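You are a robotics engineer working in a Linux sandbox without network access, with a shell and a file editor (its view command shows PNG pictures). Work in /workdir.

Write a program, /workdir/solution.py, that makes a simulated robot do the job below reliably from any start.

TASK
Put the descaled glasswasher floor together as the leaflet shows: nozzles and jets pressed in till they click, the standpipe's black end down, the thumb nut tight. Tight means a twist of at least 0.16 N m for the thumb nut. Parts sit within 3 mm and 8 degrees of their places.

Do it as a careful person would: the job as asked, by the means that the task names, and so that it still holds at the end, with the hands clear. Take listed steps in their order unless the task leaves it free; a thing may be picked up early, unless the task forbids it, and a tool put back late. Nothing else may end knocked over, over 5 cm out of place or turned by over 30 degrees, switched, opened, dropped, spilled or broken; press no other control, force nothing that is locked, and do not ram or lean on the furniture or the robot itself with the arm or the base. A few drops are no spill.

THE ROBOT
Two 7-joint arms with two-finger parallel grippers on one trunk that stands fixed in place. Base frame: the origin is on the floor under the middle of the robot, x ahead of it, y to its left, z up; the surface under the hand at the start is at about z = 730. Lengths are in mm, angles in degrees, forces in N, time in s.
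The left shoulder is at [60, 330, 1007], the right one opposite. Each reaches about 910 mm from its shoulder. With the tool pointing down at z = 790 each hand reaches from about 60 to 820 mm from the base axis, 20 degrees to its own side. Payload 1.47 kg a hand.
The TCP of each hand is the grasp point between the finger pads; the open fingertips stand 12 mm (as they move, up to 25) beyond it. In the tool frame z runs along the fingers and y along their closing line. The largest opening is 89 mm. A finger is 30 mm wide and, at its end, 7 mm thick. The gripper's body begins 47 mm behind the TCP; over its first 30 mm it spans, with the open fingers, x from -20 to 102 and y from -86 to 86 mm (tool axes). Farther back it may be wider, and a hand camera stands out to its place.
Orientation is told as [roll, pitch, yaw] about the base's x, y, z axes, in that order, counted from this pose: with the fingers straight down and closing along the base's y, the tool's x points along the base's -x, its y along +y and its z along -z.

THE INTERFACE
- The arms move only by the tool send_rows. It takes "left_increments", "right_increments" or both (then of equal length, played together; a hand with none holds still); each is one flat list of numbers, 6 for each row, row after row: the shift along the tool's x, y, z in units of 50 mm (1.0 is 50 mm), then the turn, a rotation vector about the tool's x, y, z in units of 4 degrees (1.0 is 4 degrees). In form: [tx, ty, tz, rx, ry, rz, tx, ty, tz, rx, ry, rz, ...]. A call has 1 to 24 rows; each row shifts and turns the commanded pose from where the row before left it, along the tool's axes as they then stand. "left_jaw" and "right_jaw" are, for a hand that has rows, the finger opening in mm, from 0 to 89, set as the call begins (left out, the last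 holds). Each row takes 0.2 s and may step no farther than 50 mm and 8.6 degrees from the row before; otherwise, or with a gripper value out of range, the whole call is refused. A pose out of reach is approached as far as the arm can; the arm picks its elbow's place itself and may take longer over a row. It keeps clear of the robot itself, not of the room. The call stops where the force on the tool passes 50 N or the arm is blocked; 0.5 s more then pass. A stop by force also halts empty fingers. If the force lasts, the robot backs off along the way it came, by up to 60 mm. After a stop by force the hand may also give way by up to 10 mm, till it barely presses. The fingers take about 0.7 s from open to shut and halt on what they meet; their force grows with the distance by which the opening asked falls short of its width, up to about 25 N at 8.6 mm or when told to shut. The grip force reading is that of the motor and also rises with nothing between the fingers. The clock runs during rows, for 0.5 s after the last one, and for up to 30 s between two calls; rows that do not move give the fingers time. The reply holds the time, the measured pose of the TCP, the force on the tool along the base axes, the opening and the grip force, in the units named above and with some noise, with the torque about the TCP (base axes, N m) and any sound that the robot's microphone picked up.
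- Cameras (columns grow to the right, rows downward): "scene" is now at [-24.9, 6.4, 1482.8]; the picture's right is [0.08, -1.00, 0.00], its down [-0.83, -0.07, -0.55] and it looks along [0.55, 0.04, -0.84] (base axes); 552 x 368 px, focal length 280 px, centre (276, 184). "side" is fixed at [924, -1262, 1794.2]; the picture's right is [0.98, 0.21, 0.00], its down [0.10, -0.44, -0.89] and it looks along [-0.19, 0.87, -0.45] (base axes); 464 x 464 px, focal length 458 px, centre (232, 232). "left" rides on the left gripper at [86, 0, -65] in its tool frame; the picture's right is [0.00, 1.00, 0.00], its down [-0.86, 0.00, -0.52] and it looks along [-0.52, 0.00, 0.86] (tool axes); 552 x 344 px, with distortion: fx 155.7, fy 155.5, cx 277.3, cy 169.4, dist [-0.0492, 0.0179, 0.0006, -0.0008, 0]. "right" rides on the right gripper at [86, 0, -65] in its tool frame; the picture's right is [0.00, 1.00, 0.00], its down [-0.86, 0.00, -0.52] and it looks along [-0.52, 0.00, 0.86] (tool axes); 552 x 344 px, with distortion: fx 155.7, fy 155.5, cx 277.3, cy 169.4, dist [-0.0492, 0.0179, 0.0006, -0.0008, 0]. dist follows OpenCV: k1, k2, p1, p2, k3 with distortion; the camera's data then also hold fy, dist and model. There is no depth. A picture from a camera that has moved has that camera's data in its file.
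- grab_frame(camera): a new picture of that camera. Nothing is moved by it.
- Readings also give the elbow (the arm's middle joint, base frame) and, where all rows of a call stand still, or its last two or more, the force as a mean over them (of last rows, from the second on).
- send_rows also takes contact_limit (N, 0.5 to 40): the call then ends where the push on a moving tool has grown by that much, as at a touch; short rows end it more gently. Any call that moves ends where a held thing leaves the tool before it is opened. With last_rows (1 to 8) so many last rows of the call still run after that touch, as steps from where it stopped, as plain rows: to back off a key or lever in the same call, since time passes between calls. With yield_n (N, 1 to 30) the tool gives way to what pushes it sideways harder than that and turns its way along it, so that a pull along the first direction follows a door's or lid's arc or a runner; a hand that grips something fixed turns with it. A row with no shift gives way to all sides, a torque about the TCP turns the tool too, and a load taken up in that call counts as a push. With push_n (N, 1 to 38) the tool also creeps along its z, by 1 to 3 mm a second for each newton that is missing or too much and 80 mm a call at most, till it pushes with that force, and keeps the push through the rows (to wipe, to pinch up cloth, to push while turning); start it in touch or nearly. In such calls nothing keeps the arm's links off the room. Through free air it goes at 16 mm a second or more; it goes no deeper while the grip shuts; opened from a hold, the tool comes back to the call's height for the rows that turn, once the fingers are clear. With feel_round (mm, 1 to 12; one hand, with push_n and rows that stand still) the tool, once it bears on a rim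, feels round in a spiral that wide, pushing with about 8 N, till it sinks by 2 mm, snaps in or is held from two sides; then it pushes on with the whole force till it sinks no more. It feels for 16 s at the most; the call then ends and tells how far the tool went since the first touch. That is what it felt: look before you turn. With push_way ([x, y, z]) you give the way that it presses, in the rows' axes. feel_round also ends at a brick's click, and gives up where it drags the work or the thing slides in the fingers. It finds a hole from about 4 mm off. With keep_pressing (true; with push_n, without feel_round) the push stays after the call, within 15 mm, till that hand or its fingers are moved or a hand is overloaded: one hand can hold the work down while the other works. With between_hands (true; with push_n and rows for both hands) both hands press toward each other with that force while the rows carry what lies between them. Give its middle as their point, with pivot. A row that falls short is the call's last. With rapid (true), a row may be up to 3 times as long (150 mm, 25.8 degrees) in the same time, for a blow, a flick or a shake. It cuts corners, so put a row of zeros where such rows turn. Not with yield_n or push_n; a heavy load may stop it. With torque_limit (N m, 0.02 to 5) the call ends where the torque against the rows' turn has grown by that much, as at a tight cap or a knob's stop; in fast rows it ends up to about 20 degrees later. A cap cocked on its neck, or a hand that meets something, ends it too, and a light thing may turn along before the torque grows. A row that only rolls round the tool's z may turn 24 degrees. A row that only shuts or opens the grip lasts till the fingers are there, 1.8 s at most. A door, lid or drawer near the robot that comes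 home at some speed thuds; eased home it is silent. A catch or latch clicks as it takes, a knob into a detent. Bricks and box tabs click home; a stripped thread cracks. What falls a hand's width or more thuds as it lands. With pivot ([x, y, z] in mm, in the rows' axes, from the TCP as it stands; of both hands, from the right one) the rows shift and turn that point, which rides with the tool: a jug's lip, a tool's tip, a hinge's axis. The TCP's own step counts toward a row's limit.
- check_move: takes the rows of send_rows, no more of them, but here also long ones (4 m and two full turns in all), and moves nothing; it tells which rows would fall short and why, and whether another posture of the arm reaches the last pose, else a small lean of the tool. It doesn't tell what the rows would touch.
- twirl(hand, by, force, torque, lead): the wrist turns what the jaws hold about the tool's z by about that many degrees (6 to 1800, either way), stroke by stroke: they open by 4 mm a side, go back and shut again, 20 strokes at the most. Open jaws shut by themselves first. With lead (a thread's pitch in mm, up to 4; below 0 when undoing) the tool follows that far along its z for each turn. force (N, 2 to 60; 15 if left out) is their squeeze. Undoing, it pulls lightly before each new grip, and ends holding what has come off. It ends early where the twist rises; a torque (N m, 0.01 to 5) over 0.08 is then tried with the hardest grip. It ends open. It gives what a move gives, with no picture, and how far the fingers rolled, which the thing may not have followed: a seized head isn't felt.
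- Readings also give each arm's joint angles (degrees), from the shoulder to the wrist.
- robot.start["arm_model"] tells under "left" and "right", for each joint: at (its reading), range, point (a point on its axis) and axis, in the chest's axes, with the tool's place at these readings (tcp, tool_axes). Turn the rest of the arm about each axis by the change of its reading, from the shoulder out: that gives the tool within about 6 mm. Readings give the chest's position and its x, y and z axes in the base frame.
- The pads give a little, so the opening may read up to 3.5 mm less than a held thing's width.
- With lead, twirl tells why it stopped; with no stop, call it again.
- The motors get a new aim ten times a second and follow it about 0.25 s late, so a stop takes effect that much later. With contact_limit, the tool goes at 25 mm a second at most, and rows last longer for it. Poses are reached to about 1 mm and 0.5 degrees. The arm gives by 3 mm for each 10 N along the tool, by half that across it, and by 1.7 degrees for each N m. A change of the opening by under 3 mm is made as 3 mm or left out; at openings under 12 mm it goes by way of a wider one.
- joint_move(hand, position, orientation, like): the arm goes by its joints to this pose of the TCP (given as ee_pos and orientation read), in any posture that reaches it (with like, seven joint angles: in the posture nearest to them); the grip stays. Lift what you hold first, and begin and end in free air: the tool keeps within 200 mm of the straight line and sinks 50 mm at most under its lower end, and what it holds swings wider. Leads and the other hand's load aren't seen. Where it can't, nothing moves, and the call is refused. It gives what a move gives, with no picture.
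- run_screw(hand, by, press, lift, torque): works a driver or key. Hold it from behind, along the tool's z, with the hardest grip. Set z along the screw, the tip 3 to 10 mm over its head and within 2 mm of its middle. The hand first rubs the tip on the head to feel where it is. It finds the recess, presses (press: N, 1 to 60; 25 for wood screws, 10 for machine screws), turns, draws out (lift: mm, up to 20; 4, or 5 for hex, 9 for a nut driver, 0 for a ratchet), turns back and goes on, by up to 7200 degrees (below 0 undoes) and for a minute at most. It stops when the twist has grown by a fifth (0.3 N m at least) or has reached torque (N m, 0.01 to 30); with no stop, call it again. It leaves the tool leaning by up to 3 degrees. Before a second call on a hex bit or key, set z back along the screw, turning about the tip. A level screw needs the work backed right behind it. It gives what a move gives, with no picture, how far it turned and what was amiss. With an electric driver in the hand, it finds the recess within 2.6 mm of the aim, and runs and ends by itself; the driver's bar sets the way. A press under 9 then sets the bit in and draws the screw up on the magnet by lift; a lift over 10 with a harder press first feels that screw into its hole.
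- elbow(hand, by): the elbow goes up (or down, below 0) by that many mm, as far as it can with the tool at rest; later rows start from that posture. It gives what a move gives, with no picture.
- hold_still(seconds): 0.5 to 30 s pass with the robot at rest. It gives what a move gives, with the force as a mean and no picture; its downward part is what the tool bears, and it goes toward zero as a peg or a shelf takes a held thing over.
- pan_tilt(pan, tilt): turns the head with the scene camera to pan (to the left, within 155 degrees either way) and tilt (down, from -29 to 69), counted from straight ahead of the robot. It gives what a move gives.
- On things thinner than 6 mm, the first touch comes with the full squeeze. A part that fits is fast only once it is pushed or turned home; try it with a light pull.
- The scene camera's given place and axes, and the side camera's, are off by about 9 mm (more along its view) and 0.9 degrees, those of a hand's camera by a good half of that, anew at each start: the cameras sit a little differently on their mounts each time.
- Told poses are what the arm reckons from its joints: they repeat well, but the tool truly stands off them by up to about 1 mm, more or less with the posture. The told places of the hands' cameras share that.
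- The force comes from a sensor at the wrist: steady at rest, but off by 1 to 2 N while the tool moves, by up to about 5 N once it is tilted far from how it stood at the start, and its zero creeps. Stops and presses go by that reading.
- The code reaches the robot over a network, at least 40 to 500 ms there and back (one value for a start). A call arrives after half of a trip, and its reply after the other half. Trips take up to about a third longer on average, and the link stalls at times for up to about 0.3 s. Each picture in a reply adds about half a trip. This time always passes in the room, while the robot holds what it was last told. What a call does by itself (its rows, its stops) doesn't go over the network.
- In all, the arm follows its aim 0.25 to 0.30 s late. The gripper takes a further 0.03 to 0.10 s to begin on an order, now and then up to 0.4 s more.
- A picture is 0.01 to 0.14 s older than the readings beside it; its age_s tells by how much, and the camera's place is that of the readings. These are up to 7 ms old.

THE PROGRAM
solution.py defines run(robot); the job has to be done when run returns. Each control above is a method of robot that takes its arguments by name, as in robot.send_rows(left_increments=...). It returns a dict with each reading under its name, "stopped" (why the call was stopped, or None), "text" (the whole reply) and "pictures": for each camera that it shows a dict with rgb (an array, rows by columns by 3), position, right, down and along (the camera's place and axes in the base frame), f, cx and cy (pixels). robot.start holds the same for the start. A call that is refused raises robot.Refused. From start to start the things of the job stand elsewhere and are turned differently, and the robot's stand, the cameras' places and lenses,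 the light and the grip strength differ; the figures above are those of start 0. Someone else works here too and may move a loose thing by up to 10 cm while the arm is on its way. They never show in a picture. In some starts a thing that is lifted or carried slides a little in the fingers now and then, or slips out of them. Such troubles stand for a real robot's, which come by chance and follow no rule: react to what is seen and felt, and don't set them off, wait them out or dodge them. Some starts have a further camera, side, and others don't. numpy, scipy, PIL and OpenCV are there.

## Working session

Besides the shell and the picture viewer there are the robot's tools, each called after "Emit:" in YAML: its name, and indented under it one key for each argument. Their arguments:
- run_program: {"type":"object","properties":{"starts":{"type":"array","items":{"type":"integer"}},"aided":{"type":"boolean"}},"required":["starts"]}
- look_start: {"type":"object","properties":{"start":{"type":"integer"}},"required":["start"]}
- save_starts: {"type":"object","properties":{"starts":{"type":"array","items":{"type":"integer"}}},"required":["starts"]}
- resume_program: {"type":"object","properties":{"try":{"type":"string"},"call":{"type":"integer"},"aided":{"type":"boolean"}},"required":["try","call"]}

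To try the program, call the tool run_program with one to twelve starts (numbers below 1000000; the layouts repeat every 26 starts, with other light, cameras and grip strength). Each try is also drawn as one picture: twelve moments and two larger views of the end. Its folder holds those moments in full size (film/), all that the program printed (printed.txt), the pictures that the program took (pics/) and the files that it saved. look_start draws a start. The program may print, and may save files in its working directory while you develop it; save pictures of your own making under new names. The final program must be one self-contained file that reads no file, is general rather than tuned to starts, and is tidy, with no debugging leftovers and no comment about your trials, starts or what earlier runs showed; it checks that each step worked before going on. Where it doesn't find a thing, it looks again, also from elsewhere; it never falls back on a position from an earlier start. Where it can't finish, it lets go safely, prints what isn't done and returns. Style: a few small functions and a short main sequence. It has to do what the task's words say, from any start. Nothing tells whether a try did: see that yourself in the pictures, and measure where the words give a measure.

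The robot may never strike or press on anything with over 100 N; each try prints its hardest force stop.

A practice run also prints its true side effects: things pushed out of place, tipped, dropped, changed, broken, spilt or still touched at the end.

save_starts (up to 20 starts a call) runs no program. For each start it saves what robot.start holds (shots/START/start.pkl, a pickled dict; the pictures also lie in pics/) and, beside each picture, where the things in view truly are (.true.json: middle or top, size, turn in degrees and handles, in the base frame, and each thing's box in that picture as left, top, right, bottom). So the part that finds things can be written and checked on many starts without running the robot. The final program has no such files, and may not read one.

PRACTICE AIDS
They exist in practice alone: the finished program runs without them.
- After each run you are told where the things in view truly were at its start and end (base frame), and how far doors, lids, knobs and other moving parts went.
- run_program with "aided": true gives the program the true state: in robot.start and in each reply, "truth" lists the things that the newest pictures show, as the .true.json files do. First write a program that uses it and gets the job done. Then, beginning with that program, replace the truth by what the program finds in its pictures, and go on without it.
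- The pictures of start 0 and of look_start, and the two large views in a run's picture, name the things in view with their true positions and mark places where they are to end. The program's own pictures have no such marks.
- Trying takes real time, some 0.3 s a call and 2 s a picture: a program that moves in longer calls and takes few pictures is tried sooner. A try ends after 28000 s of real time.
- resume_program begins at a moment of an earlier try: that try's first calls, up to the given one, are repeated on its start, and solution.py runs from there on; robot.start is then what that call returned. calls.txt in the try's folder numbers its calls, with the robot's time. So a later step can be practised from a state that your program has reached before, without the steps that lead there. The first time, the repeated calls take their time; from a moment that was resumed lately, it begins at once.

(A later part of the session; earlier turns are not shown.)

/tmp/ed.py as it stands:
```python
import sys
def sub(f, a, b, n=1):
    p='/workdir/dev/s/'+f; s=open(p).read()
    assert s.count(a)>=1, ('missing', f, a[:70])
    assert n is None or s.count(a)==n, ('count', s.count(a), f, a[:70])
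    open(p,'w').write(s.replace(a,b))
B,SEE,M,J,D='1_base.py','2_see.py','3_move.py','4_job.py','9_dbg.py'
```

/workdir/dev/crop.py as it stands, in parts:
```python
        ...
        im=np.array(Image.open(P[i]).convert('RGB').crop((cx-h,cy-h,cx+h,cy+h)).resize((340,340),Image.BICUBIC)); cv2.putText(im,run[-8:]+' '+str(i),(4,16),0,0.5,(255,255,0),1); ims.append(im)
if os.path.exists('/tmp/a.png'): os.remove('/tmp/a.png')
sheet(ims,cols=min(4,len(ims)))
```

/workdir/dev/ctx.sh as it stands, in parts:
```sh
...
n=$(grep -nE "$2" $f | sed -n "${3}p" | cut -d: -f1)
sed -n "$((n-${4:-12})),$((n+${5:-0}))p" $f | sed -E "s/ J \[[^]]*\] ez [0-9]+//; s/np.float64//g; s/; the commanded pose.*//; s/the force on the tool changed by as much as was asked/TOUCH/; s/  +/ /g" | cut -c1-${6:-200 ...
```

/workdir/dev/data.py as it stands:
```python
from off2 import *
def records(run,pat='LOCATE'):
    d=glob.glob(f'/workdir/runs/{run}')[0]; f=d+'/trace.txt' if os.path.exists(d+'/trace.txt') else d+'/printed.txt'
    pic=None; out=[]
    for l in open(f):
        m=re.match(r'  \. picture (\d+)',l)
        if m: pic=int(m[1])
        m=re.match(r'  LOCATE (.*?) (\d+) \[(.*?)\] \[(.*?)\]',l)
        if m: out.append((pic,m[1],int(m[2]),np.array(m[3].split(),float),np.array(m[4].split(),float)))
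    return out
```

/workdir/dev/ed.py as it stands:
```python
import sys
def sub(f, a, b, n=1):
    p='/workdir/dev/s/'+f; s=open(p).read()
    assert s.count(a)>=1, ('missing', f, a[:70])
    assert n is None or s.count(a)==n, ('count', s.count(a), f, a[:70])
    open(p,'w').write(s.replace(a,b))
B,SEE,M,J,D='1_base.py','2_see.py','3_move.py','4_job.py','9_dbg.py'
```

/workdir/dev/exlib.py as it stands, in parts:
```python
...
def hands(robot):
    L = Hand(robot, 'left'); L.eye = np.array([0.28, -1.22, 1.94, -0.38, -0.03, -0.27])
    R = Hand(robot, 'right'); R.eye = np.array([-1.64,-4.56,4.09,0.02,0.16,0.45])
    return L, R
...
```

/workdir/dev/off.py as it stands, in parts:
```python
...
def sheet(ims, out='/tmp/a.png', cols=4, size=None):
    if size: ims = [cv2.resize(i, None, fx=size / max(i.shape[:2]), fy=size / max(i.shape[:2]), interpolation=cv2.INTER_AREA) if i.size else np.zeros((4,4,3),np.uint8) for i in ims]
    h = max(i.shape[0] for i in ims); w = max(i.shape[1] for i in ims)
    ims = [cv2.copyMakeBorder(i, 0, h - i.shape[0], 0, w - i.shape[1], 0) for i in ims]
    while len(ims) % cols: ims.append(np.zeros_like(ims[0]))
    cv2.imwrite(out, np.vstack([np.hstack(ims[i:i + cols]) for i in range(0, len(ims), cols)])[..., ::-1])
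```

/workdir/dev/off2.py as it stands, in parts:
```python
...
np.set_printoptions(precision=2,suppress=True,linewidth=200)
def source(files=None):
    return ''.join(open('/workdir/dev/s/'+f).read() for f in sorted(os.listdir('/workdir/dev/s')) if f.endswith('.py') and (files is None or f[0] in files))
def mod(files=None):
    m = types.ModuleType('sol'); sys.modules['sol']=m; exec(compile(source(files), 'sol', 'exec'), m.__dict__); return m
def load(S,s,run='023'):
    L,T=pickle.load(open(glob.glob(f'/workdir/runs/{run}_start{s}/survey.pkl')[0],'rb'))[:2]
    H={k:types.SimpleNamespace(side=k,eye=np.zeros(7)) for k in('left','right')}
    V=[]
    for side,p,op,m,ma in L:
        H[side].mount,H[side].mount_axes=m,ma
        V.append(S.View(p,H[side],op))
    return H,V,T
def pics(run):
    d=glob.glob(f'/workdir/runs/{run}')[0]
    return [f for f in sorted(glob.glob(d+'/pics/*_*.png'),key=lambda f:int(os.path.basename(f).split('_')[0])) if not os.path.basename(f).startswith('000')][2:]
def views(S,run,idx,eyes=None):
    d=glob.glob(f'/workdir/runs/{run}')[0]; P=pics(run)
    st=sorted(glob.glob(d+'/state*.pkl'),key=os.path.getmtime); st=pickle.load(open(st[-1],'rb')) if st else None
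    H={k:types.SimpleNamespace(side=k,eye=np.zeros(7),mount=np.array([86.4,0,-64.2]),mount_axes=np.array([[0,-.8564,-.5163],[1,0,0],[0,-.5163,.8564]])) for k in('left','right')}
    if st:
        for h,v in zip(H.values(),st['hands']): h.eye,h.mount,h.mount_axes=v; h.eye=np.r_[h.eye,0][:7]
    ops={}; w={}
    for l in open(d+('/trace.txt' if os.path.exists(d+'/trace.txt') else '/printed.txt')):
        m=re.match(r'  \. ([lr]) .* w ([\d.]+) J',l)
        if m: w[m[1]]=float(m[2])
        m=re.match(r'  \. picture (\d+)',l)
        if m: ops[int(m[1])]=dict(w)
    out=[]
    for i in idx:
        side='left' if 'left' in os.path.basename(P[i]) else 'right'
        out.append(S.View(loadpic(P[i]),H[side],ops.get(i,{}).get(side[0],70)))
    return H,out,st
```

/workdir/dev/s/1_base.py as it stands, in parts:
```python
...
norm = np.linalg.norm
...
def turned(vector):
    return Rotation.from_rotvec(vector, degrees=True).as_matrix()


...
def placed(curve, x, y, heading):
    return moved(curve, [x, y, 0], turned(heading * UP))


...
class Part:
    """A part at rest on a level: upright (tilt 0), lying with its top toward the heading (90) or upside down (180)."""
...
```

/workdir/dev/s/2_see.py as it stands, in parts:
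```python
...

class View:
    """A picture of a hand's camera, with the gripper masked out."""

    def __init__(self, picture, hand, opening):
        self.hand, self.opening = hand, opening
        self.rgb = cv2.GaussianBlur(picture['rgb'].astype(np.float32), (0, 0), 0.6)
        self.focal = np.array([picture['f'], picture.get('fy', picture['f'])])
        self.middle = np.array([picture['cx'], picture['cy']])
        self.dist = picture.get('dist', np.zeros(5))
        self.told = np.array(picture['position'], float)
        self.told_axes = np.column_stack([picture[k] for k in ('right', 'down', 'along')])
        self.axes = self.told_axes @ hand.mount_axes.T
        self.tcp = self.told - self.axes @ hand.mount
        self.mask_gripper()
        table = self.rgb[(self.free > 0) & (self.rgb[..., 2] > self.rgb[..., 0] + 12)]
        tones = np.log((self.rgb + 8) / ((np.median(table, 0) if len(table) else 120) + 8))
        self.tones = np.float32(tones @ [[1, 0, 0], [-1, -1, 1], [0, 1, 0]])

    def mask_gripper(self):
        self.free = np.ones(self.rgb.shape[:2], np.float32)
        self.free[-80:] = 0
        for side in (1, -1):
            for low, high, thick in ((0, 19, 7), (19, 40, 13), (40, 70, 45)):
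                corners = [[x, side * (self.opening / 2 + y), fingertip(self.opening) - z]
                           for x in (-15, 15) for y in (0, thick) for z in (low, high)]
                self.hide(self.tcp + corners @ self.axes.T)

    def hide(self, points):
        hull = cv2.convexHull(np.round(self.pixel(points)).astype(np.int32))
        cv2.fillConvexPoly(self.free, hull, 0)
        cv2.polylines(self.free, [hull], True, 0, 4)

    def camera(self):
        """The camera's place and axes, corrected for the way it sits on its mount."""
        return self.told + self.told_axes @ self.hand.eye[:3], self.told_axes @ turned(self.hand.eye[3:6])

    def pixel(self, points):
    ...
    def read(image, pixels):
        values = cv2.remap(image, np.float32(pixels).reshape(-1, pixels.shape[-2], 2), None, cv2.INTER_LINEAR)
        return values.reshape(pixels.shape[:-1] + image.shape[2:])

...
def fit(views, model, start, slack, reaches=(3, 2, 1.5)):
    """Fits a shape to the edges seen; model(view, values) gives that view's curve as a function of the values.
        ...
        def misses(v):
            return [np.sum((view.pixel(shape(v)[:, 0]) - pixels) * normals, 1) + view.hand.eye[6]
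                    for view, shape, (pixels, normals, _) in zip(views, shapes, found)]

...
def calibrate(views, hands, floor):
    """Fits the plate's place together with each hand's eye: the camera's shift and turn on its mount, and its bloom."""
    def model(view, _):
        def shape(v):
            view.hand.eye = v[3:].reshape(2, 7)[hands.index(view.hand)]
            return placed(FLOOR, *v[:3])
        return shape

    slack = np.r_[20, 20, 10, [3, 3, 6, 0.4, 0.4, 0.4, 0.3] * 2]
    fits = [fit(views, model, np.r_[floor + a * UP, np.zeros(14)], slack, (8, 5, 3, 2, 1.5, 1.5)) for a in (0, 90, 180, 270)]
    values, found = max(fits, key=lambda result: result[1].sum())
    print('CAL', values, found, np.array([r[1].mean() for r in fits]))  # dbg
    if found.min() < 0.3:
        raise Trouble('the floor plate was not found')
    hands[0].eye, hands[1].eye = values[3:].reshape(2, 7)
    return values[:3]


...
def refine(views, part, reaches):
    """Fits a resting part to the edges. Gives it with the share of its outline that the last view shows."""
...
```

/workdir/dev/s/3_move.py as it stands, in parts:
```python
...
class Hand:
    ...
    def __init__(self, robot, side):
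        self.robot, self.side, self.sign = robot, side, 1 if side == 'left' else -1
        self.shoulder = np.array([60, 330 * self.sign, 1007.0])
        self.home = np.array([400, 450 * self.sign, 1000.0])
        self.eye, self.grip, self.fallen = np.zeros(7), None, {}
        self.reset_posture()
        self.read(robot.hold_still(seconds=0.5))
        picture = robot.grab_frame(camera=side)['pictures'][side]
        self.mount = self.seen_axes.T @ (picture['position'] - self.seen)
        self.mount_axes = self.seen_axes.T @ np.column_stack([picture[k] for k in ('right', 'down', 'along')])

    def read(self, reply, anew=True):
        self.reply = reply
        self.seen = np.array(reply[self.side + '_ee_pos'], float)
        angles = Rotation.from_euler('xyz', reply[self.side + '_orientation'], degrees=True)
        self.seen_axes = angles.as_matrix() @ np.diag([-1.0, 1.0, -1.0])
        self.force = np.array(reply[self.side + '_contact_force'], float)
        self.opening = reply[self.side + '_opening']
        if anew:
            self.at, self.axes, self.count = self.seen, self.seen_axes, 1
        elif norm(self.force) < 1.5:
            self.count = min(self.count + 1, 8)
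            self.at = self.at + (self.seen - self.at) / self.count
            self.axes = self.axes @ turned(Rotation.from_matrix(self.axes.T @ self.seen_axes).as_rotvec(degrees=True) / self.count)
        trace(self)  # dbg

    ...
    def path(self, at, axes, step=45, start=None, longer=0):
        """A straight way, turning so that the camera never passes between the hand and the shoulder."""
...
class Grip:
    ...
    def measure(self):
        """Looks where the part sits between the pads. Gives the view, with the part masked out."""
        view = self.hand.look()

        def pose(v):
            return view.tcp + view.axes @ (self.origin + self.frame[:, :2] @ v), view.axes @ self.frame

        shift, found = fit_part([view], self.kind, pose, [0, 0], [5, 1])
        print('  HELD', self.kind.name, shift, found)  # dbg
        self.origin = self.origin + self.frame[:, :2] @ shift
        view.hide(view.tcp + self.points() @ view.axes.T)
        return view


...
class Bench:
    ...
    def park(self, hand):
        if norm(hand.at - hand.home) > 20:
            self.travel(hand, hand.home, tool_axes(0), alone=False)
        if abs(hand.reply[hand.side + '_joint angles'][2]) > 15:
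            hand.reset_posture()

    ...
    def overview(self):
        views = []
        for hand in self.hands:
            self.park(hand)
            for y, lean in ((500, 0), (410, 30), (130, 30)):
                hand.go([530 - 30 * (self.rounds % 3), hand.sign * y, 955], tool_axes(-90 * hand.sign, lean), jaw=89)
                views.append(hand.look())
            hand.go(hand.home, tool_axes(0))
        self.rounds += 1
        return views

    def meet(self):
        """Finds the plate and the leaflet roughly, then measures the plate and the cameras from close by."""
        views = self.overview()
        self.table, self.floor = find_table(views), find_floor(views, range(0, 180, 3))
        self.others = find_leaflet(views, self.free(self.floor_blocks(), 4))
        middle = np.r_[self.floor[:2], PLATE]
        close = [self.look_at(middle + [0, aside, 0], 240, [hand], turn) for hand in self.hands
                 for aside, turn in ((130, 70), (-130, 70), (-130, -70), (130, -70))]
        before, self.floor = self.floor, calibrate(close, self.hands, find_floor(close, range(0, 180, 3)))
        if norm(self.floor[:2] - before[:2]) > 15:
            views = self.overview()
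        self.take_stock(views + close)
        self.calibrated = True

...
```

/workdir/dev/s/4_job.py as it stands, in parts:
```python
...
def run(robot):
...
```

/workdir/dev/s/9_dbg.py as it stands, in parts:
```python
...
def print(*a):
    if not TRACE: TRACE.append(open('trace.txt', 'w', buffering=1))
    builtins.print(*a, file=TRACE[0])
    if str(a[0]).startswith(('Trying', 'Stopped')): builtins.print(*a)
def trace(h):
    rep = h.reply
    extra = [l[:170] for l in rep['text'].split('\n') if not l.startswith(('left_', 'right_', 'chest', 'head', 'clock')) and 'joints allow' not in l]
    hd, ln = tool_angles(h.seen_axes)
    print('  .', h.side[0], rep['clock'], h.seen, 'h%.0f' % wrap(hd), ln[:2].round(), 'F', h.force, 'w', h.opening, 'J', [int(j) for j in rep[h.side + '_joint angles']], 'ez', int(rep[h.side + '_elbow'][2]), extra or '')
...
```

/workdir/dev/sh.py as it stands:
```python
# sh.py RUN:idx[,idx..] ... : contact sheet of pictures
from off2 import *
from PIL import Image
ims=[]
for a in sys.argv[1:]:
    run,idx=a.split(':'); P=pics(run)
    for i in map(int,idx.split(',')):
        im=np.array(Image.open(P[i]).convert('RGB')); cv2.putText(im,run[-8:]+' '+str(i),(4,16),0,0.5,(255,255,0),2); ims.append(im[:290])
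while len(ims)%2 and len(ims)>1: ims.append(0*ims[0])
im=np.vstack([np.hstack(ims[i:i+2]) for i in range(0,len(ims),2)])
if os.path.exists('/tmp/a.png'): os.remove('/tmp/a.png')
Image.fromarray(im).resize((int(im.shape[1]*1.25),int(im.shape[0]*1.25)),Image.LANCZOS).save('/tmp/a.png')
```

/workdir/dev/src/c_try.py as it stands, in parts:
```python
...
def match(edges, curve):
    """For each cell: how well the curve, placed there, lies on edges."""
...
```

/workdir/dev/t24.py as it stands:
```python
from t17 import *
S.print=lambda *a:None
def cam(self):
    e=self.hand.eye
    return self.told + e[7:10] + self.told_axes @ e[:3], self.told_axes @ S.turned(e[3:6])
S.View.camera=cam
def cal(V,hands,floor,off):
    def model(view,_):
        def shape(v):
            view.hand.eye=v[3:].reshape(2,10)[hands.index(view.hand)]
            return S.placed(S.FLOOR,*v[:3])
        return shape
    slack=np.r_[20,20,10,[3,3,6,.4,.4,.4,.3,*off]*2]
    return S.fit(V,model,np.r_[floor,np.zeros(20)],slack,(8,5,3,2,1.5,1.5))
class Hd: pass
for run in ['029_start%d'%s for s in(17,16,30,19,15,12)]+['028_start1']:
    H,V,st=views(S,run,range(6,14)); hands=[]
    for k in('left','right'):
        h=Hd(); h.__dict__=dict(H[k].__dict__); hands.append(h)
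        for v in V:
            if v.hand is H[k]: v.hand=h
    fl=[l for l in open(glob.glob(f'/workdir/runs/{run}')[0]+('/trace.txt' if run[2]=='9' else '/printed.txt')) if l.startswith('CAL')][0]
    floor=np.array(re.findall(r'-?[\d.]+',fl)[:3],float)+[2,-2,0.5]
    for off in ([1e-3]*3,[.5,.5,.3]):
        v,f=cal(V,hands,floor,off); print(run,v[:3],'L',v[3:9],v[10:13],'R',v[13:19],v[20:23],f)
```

```bash
cd /workdir/dev; sed -i 's/    e=self.hand.eye$/    e=np.r_[self.hand.eye,0,0,0]/' t24.py; python3 t24.py | tr -s ' '
```

```text
029_start17 [557.23 8.02 272.61] L [ 6.23 -3.16 -11.05 -0.39 -0.26 -0.68] [-0. -0. 0.] R [ 0.93 -2.65 -1.05 0.69 0.23 -0.29] [0. 0. 0.] [0.94 0.94 0.87 0.8 0.37 0.23 0.98 0.91]
029_start17 [557.19 7.61 272.58] L [ 6.19 -3.13 -11.06 -0.38 -0.25 -0.66] [-0.12 -0.45 0. ] R [ 2.81 -1.94 -0.6 0.63 0.22 -0.18] [ 2.04 0.43 -0.01] [0.94 0.94 0.87 0.83 0.86 0.92 1. 0.95]
029_start16 [633.93 -82.49 269.28] L [ 4.65 -2.75 -1.64 0.23 0.22 0.65] [-0. -0. 0.] R [-2.39 3.44 0.17 -0.01 0.03 -0.1 ] [0. 0. 0.] [0.47 0.95 0.34 0.46 0.84 0.92 0.94 0.92]
029_start16 [634.69 -82.57 269.27] L [ 3.12 -3.04 -1.4 0.32 0.26 0.73] [-0.31 -1.7 0.59] R [-2.29 3.53 0.12 -0. 0.03 -0.11] [0.8 0.15 0.01] [0.92 0.94 0.91 0.91 0.85 0.92 0.94 0.92]
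029_start30 [551.1 -40.11 271.42] L [ 3.43 -1.41 -1.49 0.06 0.32 0.31] [ 0. -0. -0.] R [ 1.47 -0.73 10.45 -0.06 0.46 -0.43] [-0. 0. -0.] [0.95 0.89 0.95 0.92 0.49 0.64 0.97 0.89]
029_start30 [551.69 -40.03 271.37] L [ 3.79 -1.5 -1.41 0.01 0.27 0.35] [ 1.02 0.05 -0.05] R [ 1.95 -0.44 10.06 0.07 0.3 -0.49] [-0.24 -0.05 -0.01] [0.95 0.89 0.92 0.94 0.83 0.87 0.93 0.91]
029_start19 [599.89 -96.15 268.37] L [ 9.33 0.87 -7.39 -0.03 0.44 0.05] [ 0. -0. 0.] R [ 2.04 -5.04 10.07 -0.37 -0.37 0.06] [-0. 0. -0.] [0.89 0.95 0.9 0.86 0.86 0.65 0.95 0.93]
029_start19 [599.84 -96.1 268.36] L [ 9.42 1.25 -7.89 -0.01 0.41 0.07] [ 0.03 -0.48 -0.38] R [ 3.2 -3.65 9.67 -0.05 -0.55 0.05] [-0.03 0.45 -0.01] [0.94 0.95 0.92 0.89 0.85 0.85 0.95 0.84]
029_start15 [662.07 -71.79 183.37] L [ 0.71 5.9 2.84 -0.05 -0.05 -0.37] [0. 0. 0.] R [-6.69 1.72 5.94 0.06 0.12 0.01] [-0. -0. -0.] [0.68 0.89 0.93 0.93 0.87 0.87 0.97 0.94]
029_start15 [661.96 -71.92 183.33] L [ 1.11 5.11 2.74 -0.23 -0.02 -0.35] [0.62 0.22 0.12] R [-6.64 1.5 5.93 0.05 0.11 0.04] [-0.4 -0.22 -0.01] [0.97 0.96 0.93 0.94 0.84 0.91 0.97 0.93]
029_start12 [557.97 61.26 273.36] L [ 0.48 -1.64 -3.59 0.06 0.43 0.3 ] [-0. -0. -0.] R [ 8.74 3.85 -1.21 0.41 -0.37 -0.06] [0. 0. 0.] [0.93 0.97 0.9 0.85 0.86 0.9 0.96 0.92]
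029_start12 [557.96 61.22 273.38] L [ 0.26 -1.5 -3.77 0.09 0.44 0.32] [-0.07 -0.41 -0. ] R [ 8.66 4.21 -1.23 0.45 -0.34 -0.05] [0.07 0.4 0.01] [0.94 0.95 0.91 0.88 0.89 0.92 0.98 0.92]
028_start1 [615.25 50.03 270.06] L [ 0.74 4.8 -2.58 -0.06 0.13 -0.28] [0. 0. 0.] R [-2.66 -5.13 3.23 -0.57 0.29 0.17] [-0. -0. 0.] [0.89 0.91 0.36 0.46 0.89 0.9 0.98 0.85]
028_start1 [615.02 48.9 270. ] L [ 1.48 6.08 -2.02 -0.03 0.1 -0.25] [0.47 0.19 0. ] R [-2.51 -5.5 4.49 -0.57 0.25 0.23] [-0.44 -1.34 1.27] [0.89 0.91 0.91 0.86 0.89 0.9 0.98 0.88]
```

```bash
cd /workdir/dev; f=../runs/029_start18/trace.txt; n=$(grep -n "out of reach" $f | head -1 | cut -d: -f1); sed -n "$((n-14)),$((n+1))p" $f | sed -E "s/np.float64//g; s/  +/ /g" | cut -c1-330; grep -n "reach" ../runs/029_start18/calls.txt | head -3 | cut -c1-600
```

```text
 . r 90.3 [ 542.4 -231. 910. ] h-58 [-13. -8.] F [-0.3 0. -0.1] w 69.8 J [5, 5, 11, 121, -20, 50, 88] ez 1294 
 . r 91.6 [ 542.5 -231. 910.2] h-58 [-13. -8.] F [-0.2 -0.1 0.1] w 69.8 J [5, 5, 11, 121, -20, 50, 88] ez 1294 
 . picture 12
 WAY 0 0 0
 . r 94.1 [543.2 29.8 910.1] h-33 [ -8. -12.] F [-0.2 0.1 0.2] w 69.8 J [24, 27, 20, 93, -27, 60, 89] ez 1245 
 . r 95.3 [542.7 30.2 910.3] h-33 [ -8. -12.] F [-0.3 0. 0.1] w 69.8 J [24, 26, 21, 93, -27, 60, 89] ez 1245 
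 . picture 13
CAL [589.7 -83.5 275.48 4.46 3.4 -0.6 0.03 0.71 -0.28 0.1 1.68 2.12 -8.85 0.2 0.23 -0.37 0.14] [0.9 0.89 0.91 0.85 0.85 0.94 0.97 0.9 ] [0.68 0.23 0.9 0.22]
 . l 104.3 [499.6 500.4 955.2] h-90 [-0. 0.] F [ 0. 0.1 -0.4] w 88.9 J [-11, 1, -10, 117, 0, 61, -111] ez 1299 
 . l 105.5 [499.2 500. 954. ] h-90 [-0. 0.] F [-0.4 0. -0.1] w 88.9 J [-11, 1, -10, 117, 0, 61, -111] ez 1299 
 . picture 14
 . l 107.9 [500. 409.6 955.5] h-90 [-30. 0.] F [ 0.5 -1.5 2.7] w 88.9 J [-13, 4, -10, 115, 29, 75, -125] ez 1294 
 . l 109.1 [500. 409.7 955.4] h-90 [-30. 0.] F [ 0.3 -1. 2.6] w 88.9 J [-13, 4, -10, 115, 29, 75, -125] ez 1294 
 . picture 15
 . l 111.9 [499. 146.8 955. ] h-90 [-30. 0.] F [ 0.6 -0.8 2.6] w 88.9 J [4, -1, 6, 125, 36, 55, -100] ez 1301 ['left hand out of reach, approached as far as the arm can: row 7 (row 7: the arm would meet the other arm; short by 17.0 mm and 0.0 degrees)']
Trying again: out of reach
```

```bash
cd /workdir/dev; grep -hE "PLAN wash|PLAN rinse" ../runs/029_start*/trace.txt | sed -E "s/np.float64//g" | cut -c1-120; grep -E "^(STOCK|LEAF|RACK|CAL)" ../runs/029_start18/trace.txt | head -6| cut -c1-500;  python3 sh.py 029_start18:24,25,26,27
```

```text
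PLAN wash arm 0 1.6 left lean 0 h 2 gap 16 0.7 ((0.9), 0, (0, 0), 300)
PLAN rinse arm 0 3.5 left lean 0 h 1 gap 10 3.0 ((0.6), 0, (0, 0), 310)
PLAN washer 0 2.5 right lean 0 h 15 gap 16 0.0 ((2.5), 0, (0, 0), 45)
PLAN wash arm 0 1.4 right lean 0 h 351 gap 16 0.3 ((1.1), 0, (0, 0), 60)
PLAN rinse arm 0 5.7 right lean 10 h 0 gap 16 3.0 ((2.7), 10, (0, 0), 300)
PLAN washer 0 2.4 right lean 0 h 0 gap 16 0.0 ((2.4), 0, (0, 0), 15)
PLAN wash arm 0 1.3 left lean 0 h 273 gap 16 0.3 ((1.0), 0, (0, 0), 300)
PLAN rinse arm 0 0.8 left lean 0 h 358 gap 16 0.1 ((0.7), 0, (0, 0), 320)
PLAN washer 0 2.6 right lean 10 h 15 gap 16 0.0 ((2.6), 10, (0, 0), 90)
PLAN wash arm 0 4.0 right lean 20 h 3 gap 16 0.5 ((3.5), 20, (0, 0), 80)
PLAN rinse arm 0 3.6 left lean 20 h 6 gap 16 0.5 ((3.1), 20, (0, 0), 290)
PLAN washer 0 2.4 right lean 0 h 345 gap 16 0.0 ((2.4), 0, (0, 0), 15)
PLAN wash arm 0 5.8 left lean 10 h 1 gap 10 1.6 ((4.2), 10, (0, 0), 270)
PLAN rinse arm 0 2.0 left lean 10 h 0 gap 16 0.0 ((1.9), 10, (0, 0), 300)
PLAN washer 0 5.2 right lean 30 h 15 gap 16 0.0 ((5.2), 30, (0, 0), 30)
PLAN wash arm 0 1.4 left lean 0 h 0 gap 16 0.0 ((1.4), 0, (0, 0), 270)
PLAN wash arm 0 50.0 left lean 40 h 0 gap 10 44.5 None
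PLAN wash arm 0 2.7 right lean 10 h 4 gap 16 0.8 ((1.9), 10, (0, 0), 70)
PLAN rinse arm 0 1.8 left lean 10 h 358 gap 16 0.0 ((1.8), 10, (0, 0), 300)
PLAN washer 0 2.4 right lean 0 h 345 gap 16 0.0 ((2.4), 0, (0, 0), 15)
PLAN wash arm 0 2.9 right lean 0 h 359 gap 16 1.9 ((1.0), 0, (0, 0), 60)
PLAN rinse arm 0 2.3 left lean 10 h 357 gap 16 0.0 ((2.3), 10, (0, 0), 310)
PLAN washer 0 2.6 right lean 0 h 330 gap 16 0.0 ((2.6), 0, (0, 0), 0)
PLAN wash arm 0 3.4 left lean 0 h 1 gap 10 1.7 ((1.7), 0, (0, 0), 250)
PLAN wash arm 0 1.6 left lean 0 h 6 gap 16 0.5 ((1.1), 0, (0, 0), 290)
PLAN wash arm 0 3.5 right lean 20 h 5 gap 16 0.2 ((3.3), 20, (0, 0), 70)
PLAN rinse arm 0 3.8 left lean 20 h 0 gap 16 0.0 ((3.8), 20, (0, 0), 310)
PLAN washer 0 3.0 right lean 10 h 30 gap 16 0.1 ((2.9), 10, (0, 0), 15)
LEAF [ 820.  -234.     3.5] 0.33
CAL [589.7  -83.5  275.48   4.46   3.4   -0.6    0.03   0.71  -0.28   0.1    1.68   2.12  -8.85   0.2    0.23  -0.37   0.14] [0.9  0.89 0.91 0.85 0.85 0.94 0.97 0.9 ] [0.68 0.23 0.9  0.22]
LEAF [ 832.  -222.     3.5] 0.5
CAL [589.58 -83.56 275.44   4.54   3.28  -1.02   0.01   0.69  -0.22   0.15   1.28   2.08  -8.87   0.18   0.3   -0.36   0.14] [0.94 0.88 0.9  0.93 0.77 0.92 0.94 0.86] [0.69 0.23 0.89 0.26]
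LEAF [ 832.  -224.     3.5] 0.52
RACK [560. 286.   0.] 0.66
```

```bash
cd /workdir/dev; f=../runs/029_start30/trace.txt; n=$(grep -n "DONE wash arm" $f | head -1 | cut -d: -f1); sed -n "$n,\$p" $f | grep -E "picture|REST|BORE|LOCATE|PLAN|Trying|STOCK" | awk '/picture/{p=$3;next}{print p, $0}' | sed -E "s/np.float64//g; s/  +/ /g; s/ (spacer|washer|nut|arm|jet)\([^)]*\) [0-9.]+\/[0-9.]+//g" | cut -c1-200 | head -60
```

```text
35 REST [(390, 90, 208), (391, 90, 195), (398, 90, 158), (400, 90, 76), (400, 90, 0), (401, 90, 243)]
35 LOCATE nozzle 90 [364.44 54.75 209.47] [0.3] 730.0
35 Trying again: the nozzle is not where it was
41 STOCK 12 of 12 nozzle(402,276) 0.69/0.09 nozzle(744,-16) 0.54/0.09 nozzle(766,398) 0.41/0.09 nozzle(370,52) 0.37/0.09
42 REST [(403, 90, 206), (406, 90, 186), (409, 90, 52), (410, 90, 83), (411, 90, 346), (411, 0, 348)]
42 LOCATE nozzle 90 [362.7 54.23 207.45] [0.41] 730.0
42 PLAN nozzle 90 6.8 left lean 0 h 207 gap 16 5.1 ((1.7), 0, (115, 0), 340)
43 REST [(491, 90, 334), (492, 90, 326), (493, 90, 178), (496, 90, 57), (497, 90, 93), (497, 90, 134)]
43 LOCATE nozzle 90 [362.05 55.09 -22.7 ] [0.4] 730.0
43 PLAN nozzle 90 inf left lean 0 h -23 gap 16 0.1 None
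44 REST [(555, 90, 77), (556, 90, 72), (564, 90, 191), (569, 90, 322), (571, 90, 339), (572, 90, 217)]
44 LOCATE nozzle 90 [361.65 55.1 87.13] [0.48] 730.0
44 PLAN nozzle 90 2.1 left lean 0 h 87 gap 16 0.4 ((1.7), 0, (115, 0), 340)
45 REST [(499, 0, 345), (517, 90, 67), (518, 90, 72), (523, 90, 297), (535, 90, 328), (539, 90, 105)]
45 BORE 0.54
45 LOCATE nozzle 0 [366.37 54.79 0. ] [0.71] 730.0
45 PLAN nozzle 0 1.4 left lean 0 h 345 gap 16 0.1 ((1.3), 0, (-115, 0), 340)
46 Trying again: it is not clear how the nozzle rests
54 STOCK 12 of 12 nozzle(742,-14) 0.64/0.09 nozzle(402,276) 0.61/0.09 nozzle(368,52) 0.44/0.09 nozzle(766,398) 0.43/0.09
55 REST [(392, 90, 206), (392, 90, 202), (400, 90, 13), (402, 90, 239), (402, 90, 157), (403, 90, 50)]
55 LOCATE nozzle 90 [363.48 54.69 206.21] [0.32] 730.0
55 Trying again: the nozzle is not where it was
65 STOCK 12 of 12 nozzle(742,-14) 0.69/0.08 nozzle(402,276) 0.57/0.08 nozzle(764,400) 0.38/0.08 nozzle(368,52) 0.29/0.08
66 REST [(408, 90, 200), (409, 90, 207), (415, 90, 160), (415, 90, 14), (417, 90, 49), (418, 0, 327)]
66 LOCATE nozzle 90 [363.77 54.52 199.36] [0.43] 730.0
66 PLAN nozzle 90 6.8 left lean 0 h 199 gap 16 5.1 ((1.7), 0, (115, 0), 340)
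67 REST [(511, 90, 187), (512, 90, 196), (518, 90, 139), (520, 0, 34), (524, 90, 118), (524, 90, 355)]
67 LOCATE nozzle 90 [364.52 54.33 196.2 ] [0.56] 730.0
67 Trying again: the fingers missed the nozzle
79 STOCK 12 of 12 nozzle(742,-14) 0.68/0.07 nozzle(402,276) 0.62/0.07 nozzle(764,400) 0.41/0.07 nozzle(368,54) 0.34/0.07
80 REST [(72, 90, 285), (72, 90, 284), (76, 0, 19), (76, 90, 60), (77, 90, 65), (77, 180, 26)]
80 LOCATE nozzle 90 [367.3 55.48 283.01] [0.58] 730.0
80 PLAN nozzle 90 5.1 left lean 0 h 283 gap 16 3.4 ((1.7), 0, (115, 0), 340)
81 REST [(188, 90, 286), (189, 90, 284), (190, 0, 65), (198, 90, 264), (199, 90, 60), (200, 180, 355)]
81 LOCATE nozzle 90 [366.14 55.01 280.2 ] [0.46] 730.0
81 Trying again: the fingers missed the nozzle
95 STOCK 12 of 12 nozzle(742,-14) 0.64/0.05 nozzle(402,276) 0.60/0.05 nozzle(764,400) 0.42/0.05 nozzle(368,54) 0.41/0.05
96 REST [(76, 90, 283), (77, 90, 285), (80, 0, 0), (80, 90, 58), (80, 90, 63), (82, 180, 30)]
96 LOCATE nozzle 90 [367.6 55.47 278.44] [0.56] 730.0
96 PLAN nozzle 90 5.0 left lean 0 h 278 gap 16 3.4 ((1.7), 0, (115, 0), 340)
97 REST [(194, 90, 282), (195, 90, 285), (198, 0, 1), (207, 90, 260), (208, 90, 60), (210, 180, 333)]
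97 LOCATE nozzle 90 [366.57 54.25 281.23] [0.38] 730.0
97 Trying again: the fingers missed the nozzle
```

```bash
cd /workdir/dev; cat > zoom.py <<'P'
# zoom.py RUN:idx,idx:x,y,z[:half] ... crop round a 3D point
from off2 import *
from PIL import Image
S=mod(); ims=[]
for a in sys.argv[1:]:
    a=a.split(':'); run=a[0]; idx=list(map(int,a[1].split(','))); p=np.array(a[2].split(','),float); h=int(a[3]) if len(a)>3 else 36
    H,V,st=views(S,run,idx); P=pics(run)
    for i,v in zip(idx,V):
        cx,cy=np.round(v.pixel(p)).astype(int)
        im=np.array(Image.open(P[i]).convert('RGB').crop((cx-h,cy-h,cx+h,cy+h)).resize((260,260),Image.BICUBIC)); cv2.putText(im,run[-8:]+' '+str(i),(4,16),0,0.5,(255,255,0),1); ims.append(im)
if os.path.exists('/tmp/a.png'): os.remove('/tmp/a.png')
sheet(ims,cols=min(4,len(ims)))
P
python3 zoom.py 029_start30:35,43,45,80:366,54,740; f=../runs/029_start32/trace.txt; n=$(grep -n "DONE wash arm" $f | head -1 | cut -d: -f1); sed -n "$n,\$p" $f | grep -E "picture|REST|BORE|LOCATE|PLAN|Trying|STOCK|TOUCH \[|SET|OFFER" | awk '/picture/{p=$3;next}{print p, $0}' | sed -E "s/np.float64//g; s/  +/ /g; s/ (spacer|washer|nut|arm|jet)\([^)]*\) [0-9.]+\/[0-9.]+//g; s/(REST \[\([^)]*\), \([^)]*\), \([^)]*\)).*/\1/" | cut -c1-200 | head -70
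```

```text
44 REST [(7, 0, 338), (12, 180, 34), (16, 90, 243)
44 BORE 0.4
44 LOCATE nozzle 0 [719.69 457.13 -0. ] [0.98] 730.0
44 PLAN nozzle 0 1.8 left lean 0 h 15 gap 16 0.0 ((1.8), 0, (-115, 0), 380)
45 REST [(33, 0, 331), (70, 90, 42), (72, 90, 222)
45 BORE 0.46
45 LOCATE nozzle 0 [719.25 458.23 -0. ] [0.8] 730.0
46 TOUCH [-0.11 0.14 -0.4 ] [-1. -0.5 1.1]
50 TOUCH [ 0.63 -0.08 -0.1 ] [-0.7 -0.4 1.4]
52 REST [(11, 0, 350), (16, 180, 358), (20, 90, 239)
52 BORE 0.38
52 LOCATE nozzle 0 [500.47 500.35 0. ] [0.94] 730.0
52 PLAN nozzle 0 2.1 left lean 0 h 15 gap 16 0.0 ((2.0), 0, (115, 0), (380.18964464654334))
53 REST [(53, 0, 332), (93, 90, 256), (93, 90, 40)
53 BORE 0.41
53 LOCATE nozzle 0 [500.45 500.32 0. ] [0.23] 730.0
53 Trying again: the nozzle is not where it was
59 STOCK 11 of 11 nozzle(452,470) 0.82/0.06 nozzle(502,502) 0.79/0.06 nozzle(500,324) 0.67/0.06
60 REST [(12, 0, 19), (16, 180, 332), (21, 90, 249)
60 BORE 0.4
60 LOCATE nozzle 0 [500.41 500.25 -0. ] [0.96] 730.0
60 PLAN nozzle 0 2.1 left lean 0 h 15 gap 16 0.0 ((2.0), 0, (115, 0), (380.18964464654334))
61 REST [(54, 0, 24), (91, 90, 221), (91, 90, 191)
61 BORE 0.43
61 LOCATE nozzle 0 [500.4 500.29 -0. ] [0.19] 730.0
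61 Trying again: the nozzle is not where it was
69 STOCK 11 of 11 nozzle(502,502) 0.75/0.04 nozzle(452,470) 0.67/0.04 nozzle(500,322) 0.67/0.04
70 REST [(13, 0, 9), (18, 180, 8), (22, 90, 237)
70 BORE 0.38
70 LOCATE nozzle 0 [500.58 500.38 0. ] [0.94] 730.0
70 PLAN nozzle 0 2.1 left lean 0 h 15 gap 16 0.0 ((2.0), 0, (115, 0), (380.18964464654334))
71 REST [(59, 0, 75), (99, 90, 44), (99, 90, 221)
71 BORE 0.41
71 LOCATE nozzle 0 [500.15 502.57 -0. ] [0.69] 730.0
72 TOUCH [-0.01 -0.28 -0.39] [-1.2 0. 1.1]
74 REST [(10, 0, 19), (15, 180, 16), (19, 90, 232)
74 BORE 0.4
74 LOCATE nozzle 0 [450.45 468.47 0. ] [0.98] 730.0
74 PLAN nozzle 0 3.6 left lean 10 h 30 gap 16 0.2 ((3.4), 10, (-60, 0), (380.66911437023595))
75 REST [(26, 0, 302), (49, 180, 68), (50, 90, 222)
75 BORE 0.41
75 LOCATE nozzle 0 [450.09 469.56 -0. ] [0.84] 730.0
76 TOUCH [-0.3 -0.27 -0.6 ] [-1.2 0.2 1.1]
80 TOUCH [-0.55 0. -0.1 ] [-0.9 0.1 1.2]
81 Trying again: the nozzle does not click in
81 SET DOWN 480.0 210.0 345
87 STOCK 10 of 10 nozzle(484,210) 0.77/0.04 nozzle(498,322) 0.64/0.04
88 REST [(6, 0, 3), (10, 180, 15), (16, 90, 202)
88 BORE 0.39
88 LOCATE nozzle 0 [481.27 208.56 0. ] [0.88] 730.0
88 PLAN nozzle 0 3.4 left lean 10 h 345 gap 16 0.0 ((3.4), 10, (-60, 0), (380.58376589396624))
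89 REST [(24, 0, 30), (51, 180, 322), (54, 90, 38)
89 BORE 0.43
89 LOCATE nozzle 0 [481.34 208.74 -0. ] [0.19] 730.0
89 Trying again: the nozzle is not where it was
97 STOCK 10 of 10 nozzle(484,210) 0.80/0.06 nozzle(500,322) 0.69/0.06
98 REST [(6, 0, 9), (10, 180, 333), (16, 90, 216)
98 BORE 0.39
98 LOCATE nozzle 0 [481.31 208.57 0. ] [0.88] 730.0
98 PLAN nozzle 0 3.4 left lean 10 h 345 gap 16 0.0 ((3.4), 10, (-60, 0), (380.58376589396624))
99 REST [(28, 0, 11), (54, 180, 78), (60, 90, 41)
99 BORE 0.43
99 LOCATE nozzle 0 [481.35 208.67 -0. ] [0.19] 730.0
99 Trying again: the nozzle is not where it was
109 STOCK 10 of 10 nozzle(484,210) 0.75/0.03 nozzle(500,322) 0.65/0.03
110 REST [(5, 0, 8), (10, 180, 18), (15, 90, 216)
110 BORE 0.41
110 LOCATE nozzle 0 [481.34 208.5 0. ] [0.92] 730.0
110 PLAN nozzle 0 3.4 left lean 10 h 345 gap 16 0.0 ((3.4), 10, (-60, 0), (380.58376589396624))
111 REST [(23, 0, 20), (51, 180, 77), (56, 90, 38)
```

View /tmp/a.png

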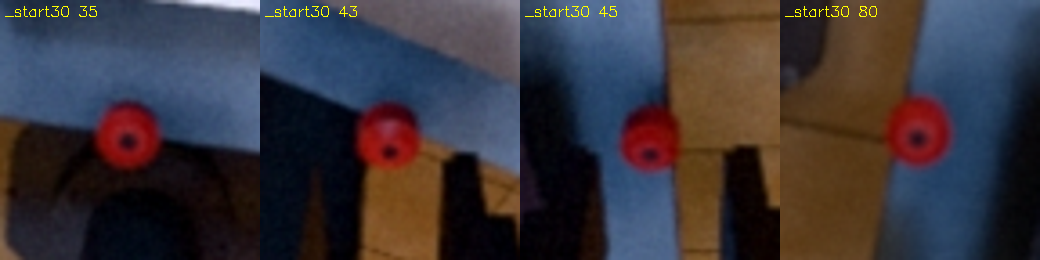

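```bash
cd /workdir/dev; python3 - <<'P'
from ed import *
sub(SEE,'''        self.tcp = self.told - self.axes @ hand.mount
''','')
sub(SEE,'''                self.hide(self.tcp + corners @ self.axes.T)
''','''                self.hide(self.tcp() + corners @ self.axes.T)
''')
sub(SEE,'''    def camera(self):
        """The camera's place and axes, corrected for the way it sits on its mount."""
        return self.told + self.told_axes @ self.hand.eye[:3], self.told_axes @ turned(self.hand.eye[3:6])
''','''    def tcp(self):
        return self.told + self.hand.eye[OFFSET] - self.axes @ self.hand.mount

    def camera(self):
        """The camera's true place and axes."""
        eye = self.hand.eye
        return self.told + eye[OFFSET] + self.told_axes @ eye[SHIFT], self.told_axes @ turned(eye[TURN])
''')
sub(SEE,'''class View:
''','''# A hand's eye: the camera's shift and turn on its mount, how far bright things bloom, and the arm's offset from its readings.
SHIFT, TURN, BLOOM, OFFSET = slice(0, 3), slice(3, 6), 6, slice(7, 10)


class View:
''')
sub(SEE,"view.hand.eye[6]","view.hand.eye[BLOOM]")
sub(SEE,'''    """Fits the plate's place together with each hand's eye: the camera's shift and turn on its mount, and its bloom."""''','''    """Fits the plate's place together with each hand's eye."""''')
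sub(SEE,"reshape(2, 7)","reshape(2, 10)",2)
sub(SEE,"[3, 3, 6, 0.4, 0.4, 0.4, 0.3] * 2]","[3, 3, 6, 0.4, 0.4, 0.4, 0.3, 0.5, 0.5, 0.3] * 2]")
sub(SEE,"np.zeros(14)","np.zeros(20)")
sub(M,"np.zeros(7), None, {}","np.zeros(10), None, {}")
sub(M,"self.seen = np.array(reply[self.side + '_ee_pos'], float)","self.seen = reply[self.side + '_ee_pos'] + self.eye[OFFSET]")
sub(M,"return view.tcp + view.axes","return view.tcp() + view.axes")
sub(M,"view.hide(view.tcp + self","view.hide(view.tcp() + self")
sub(M,'''        for hand in self.hands:
            self.park(hand)
            for y, lean''','''        for hand in self.hands:
            self.park(hand)
        for hand in self.hands:
            for y, lean''')
sub(M,'''        if norm(self.floor[:2] - before[:2]) > 15:
''','''        for hand in self.hands:
            hand.read(hand.reply)
        if norm(self.floor[:2] - before[:2]) > 15:
''')
P
sed -i 's/eye=np.zeros(7)/eye=np.zeros(10)/g; s/h.eye=np.r_\[h.eye,0\]\[:7\]/h.eye=np.r_[h.eye,0,0,0,0][:10]/; s/types.SimpleNamespace(side=k/Hd(side=k/g' off2.py
sed -i 's/^def source/class Hd:\n    def __init__(s,**k): s.__dict__.update(k)\ndef source/' off2.py
cat > recal.py <<'P'
from data import *
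S=mod(); S.print=lambda *a:None
out={}
for d in sorted(glob.glob('/workdir/runs/02[789]*')):
    run=os.path.basename(d); f=d+'/trace.txt' if os.path.exists(d+'/trace.txt') else d+'/printed.txt'
    pic=0
    for l in open(f):
        m=re.match(r'  \. picture (\d+)',l)
        if m: pic=int(m[1])
        if l.startswith('CAL'): last=pic; floor=np.array(re.findall(r'-?[\d.]+',l)[:3],float)
    H,V,st=views(S,run,range(last-7,last+1)); hands=list(H.values())
    def model(view,_):
        def shape(v):
            view.hand.eye=v[3:].reshape(2,10)[hands.index(view.hand)]
            return S.placed(S.FLOOR,*v[:3])
        return shape
    v,fo=S.fit(V,model,np.r_[floor,np.zeros(20)],np.r_[20,20,10,[3,3,6,.4,.4,.4,.3,.5,.5,.3]*2],(8,5,3,2,1.5,1.5))
    out[run]=v; print(run,v[:3],v[10:13],v[20:23],'min %.2f'%fo.min(),flush=True)
pickle.dump(out,open('recal.pkl','wb'))
P
time python3 recal.py | tr -s ' '
```

```text
027_start3 [515.13 79.95 0.37] [-0.82 0.35 0.01] [ 0.31 -0.35 2.19] min 0.64
028_start0 [464.14 49.82 269.97] [-0.05 -0.39 0. ] [0.05 0.39 2.31] min 0.88
028_start1 [615.02 50.06 270. ] [0.46 1.34 0. ] [-0.45 -0.19 1.17] min 0.85
028_start10 [654.32 -42.02 270.28] [-0.06 -0.29 -0.05] [0.06 0.29 0.81] min 0.90
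028_start11 [614.82 -99.77 269.99] [-0.79 -0.2 -0.16] [0.32 0.2 0.03] min 0.83
028_start2 [658.88 -8.71 272.37] [-0.49 -0.28 1.44] [0.49 0.28 2.12] min 0.87
028_start5 [638.79 43.74 269.57] [-0.22 -0.1 -0.94] [ 0.22 0.1 -0.17] min 0.89
028_start7 [694.54 -10.66 184.92] [-0.1 -0.43 0.04] [0.1 0.43 0.02] min 0.90
028_start8 [665.55 43.05 268.63] [ 0.1 0.42 -0.04] [-0.1 -0.59 1.7 ] min 0.86
029_start12 [557.96 61.23 273.39] [-0.07 -0.4 -0. ] [0.07 0.4 0.01] min 0.88
029_start13 [ 646.55 -156.59 271.91] [-0.3 -0.06 -0.38] [ 0.83 0.06 -0.01] min 0.84
029_start14 [557.23 58.28 170.93] [ 0.44 -0.02 -0.01] [-0.44 0.02 1.35] min 0.90
029_start15 [661.93 -71.92 183.33] [0.59 0.23 0.12] [-0.42 -0.23 -0.01] min 0.84
029_start16 [634.18 -82.57 269.27] [-0.83 -1.68 0.65] [0.3 0.15 0.01] min 0.85
029_start17 [555.22 7.62 272.53] [-2.26 -0.34 -0.01] [ 0.11 0.34 -0.01] min 0.83
029_start18 [589.6 -83.57 275.51] [-0.47 0.07 1.15] [ 0.47 -0.07 0.01] min 0.86
029_start19 [599.85 -96.08 268.36] [ 0.03 -0.47 -0.38] [-0.03 0.47 -0.01] min 0.84
029_start20 [ 630.62 -100.94 271.01] [ 0.4 -0.49 0.03] [-0.39 0.48 0. ] min 0.83
029_start30 [550.91 -40.03 271.36] [ 0.24 0.05 -0.01] [-1.02 -0.05 -0.02] min 0.83
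029_start32 [502.71 4.86 2.72] [0.14 0.32 0. ] [-0.14 -0.32 -0.19] min 0.76
029_start35 [691.51 -93.93 -0.28] [-0.2 -0.27 -0.33] [0.2 0.27 1.51] min 0.89
real	0m17.921s
user	0m33.684s
sys	0m0.155s
```

```bash
cd /workdir/dev; sed -i 's/out={}/out={}; ZS=float(sys.argv[1]); XS=float(sys.argv[2])/; s/.3,.5,.5,.3\]\*2/.3,XS,XS,ZS]*2/; s/recal.pkl/recal_%s_%s.pkl/; s/,.wb.))/%(sys.argv[1],sys.argv[2]),"wb"))/' recal.py; tail -1 recal.py; python3 recal.py 0.001 0.5 | tr -s ' ' | awk '{printf "%s ",$NF}'; echo; python3 recal.py 0.001 0.001 >/dev/null;  python3 recal.py 0.3 0.5 >/dev/null; cat > t25.py <<'P'
from data import *
S=mod(); S.print=lambda *a:None
K={k.name:k for k in S.KINDS}
C={n:pickle.load(open(f'recal_{n}.pkl','rb')) for n in('0.001_0.001','0.001_0.5','0.3_0.5')}
allr={n:[] for n in C}
for run in C['0.3_0.5']:
    R=records(run); pairs=[(a,b) for a,b in zip(R,R[1:]) if b[0]==a[0]+1 and a[1]==b[1] and a[2]==b[2]==0 and 'arm' not in a[1] and np.linalg.norm(a[3][:2]-b[3][:2])<4]
    H,V,st=views(S,run,[r[0] for p in pairs for r in p]); o=[]
    for n,c in C.items():
        for h,e in zip(H.values(),c[run][3:].reshape(2,10)): h.eye=e
        D={'left':[],'right':[]}
        for k,(a,b) in enumerate(pairs):
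            va,vb=V[2*k],V[2*k+1]
            if va.hand is not vb.hand: continue
            pa,fa=S.refine([va],S.Part(K[a[1]],*a[3]),(3,2,1.5)); pb,fb=S.refine([vb],S.Part(K[a[1]],*b[3]),(4,2,1.5))
            if min(fa,fb)>.4: D[va.hand.side].append(np.linalg.norm(pa.middle-pb.middle))
        o.append(' '.join('%.2f'%np.sqrt(np.mean(np.square(D[s] or [0]))) for s in D)); allr[n]+=D['left']+D['right']
    print(run,' | '.join(o))
print({n:(round(float(np.sqrt(np.mean(np.square(v)))),2),round(float(np.max(v)),2)) for n,v in allr.items()})
P
python3 t25.py
```

```text
pickle.dump(out,open('recal_%s_%s.pkl'%(sys.argv[1],sys.argv[2]),"wb"))
0.65 0.87 0.85 0.90 0.83 0.87 0.90 0.90 0.86 0.88 0.84 0.90 0.84 0.85 0.85 0.86 0.85 0.83 0.83 0.75 0.90 
027_start3 0.77 1.12 | 0.46 1.29 | 0.47 0.83
028_start0 0.52 0.71 | 0.52 0.70 | 0.54 0.65
028_start1 0.00 1.68 | 0.00 1.25 | 0.00 1.24
028_start10 0.64 0.93 | 0.79 0.97 | 0.80 0.97
028_start11 0.52 0.90 | 0.45 1.05 | 0.43 1.04
028_start2 0.78 0.94 | 0.54 0.49 | 0.55 0.88
028_start5 0.60 0.98 | 0.56 0.76 | 0.40 0.76
028_start7 0.41 1.39 | 0.27 1.72 | 0.27 1.68
028_start8 0.46 1.02 | 0.59 0.93 | 0.59 1.00
029_start12 0.69 1.07 | 0.65 1.08 | 0.67 1.03
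029_start13 0.46 1.05 | 0.33 1.12 | 0.33 1.11
029_start14 0.15 1.07 | 0.30 1.13 | 0.29 1.18
029_start15 0.72 1.20 | 0.43 1.09 | 0.42 1.09
029_start16 1.40 0.64 | 0.53 0.71 | 0.47 0.70
029_start17 0.00 1.48 | 0.00 1.03 | 0.00 1.03
029_start18 0.00 1.40 | 0.00 1.29 | 0.00 1.27
029_start19 0.17 1.10 | 0.32 1.52 | 0.25 1.68
029_start20 0.36 0.90 | 0.58 0.93 | 0.59 0.93
029_start30 0.00 1.24 | 0.00 1.20 | 0.00 0.72
029_start32 1.76 0.83 | 1.17 0.46 | 1.20 0.71
029_start35 0.53 1.25 | 0.36 1.36 | 0.35 1.34
{'0.001_0.001': (1.03, 3.02), '0.001_0.5': (0.97, 2.9), '0.3_0.5': (0.96, 2.91)}
```

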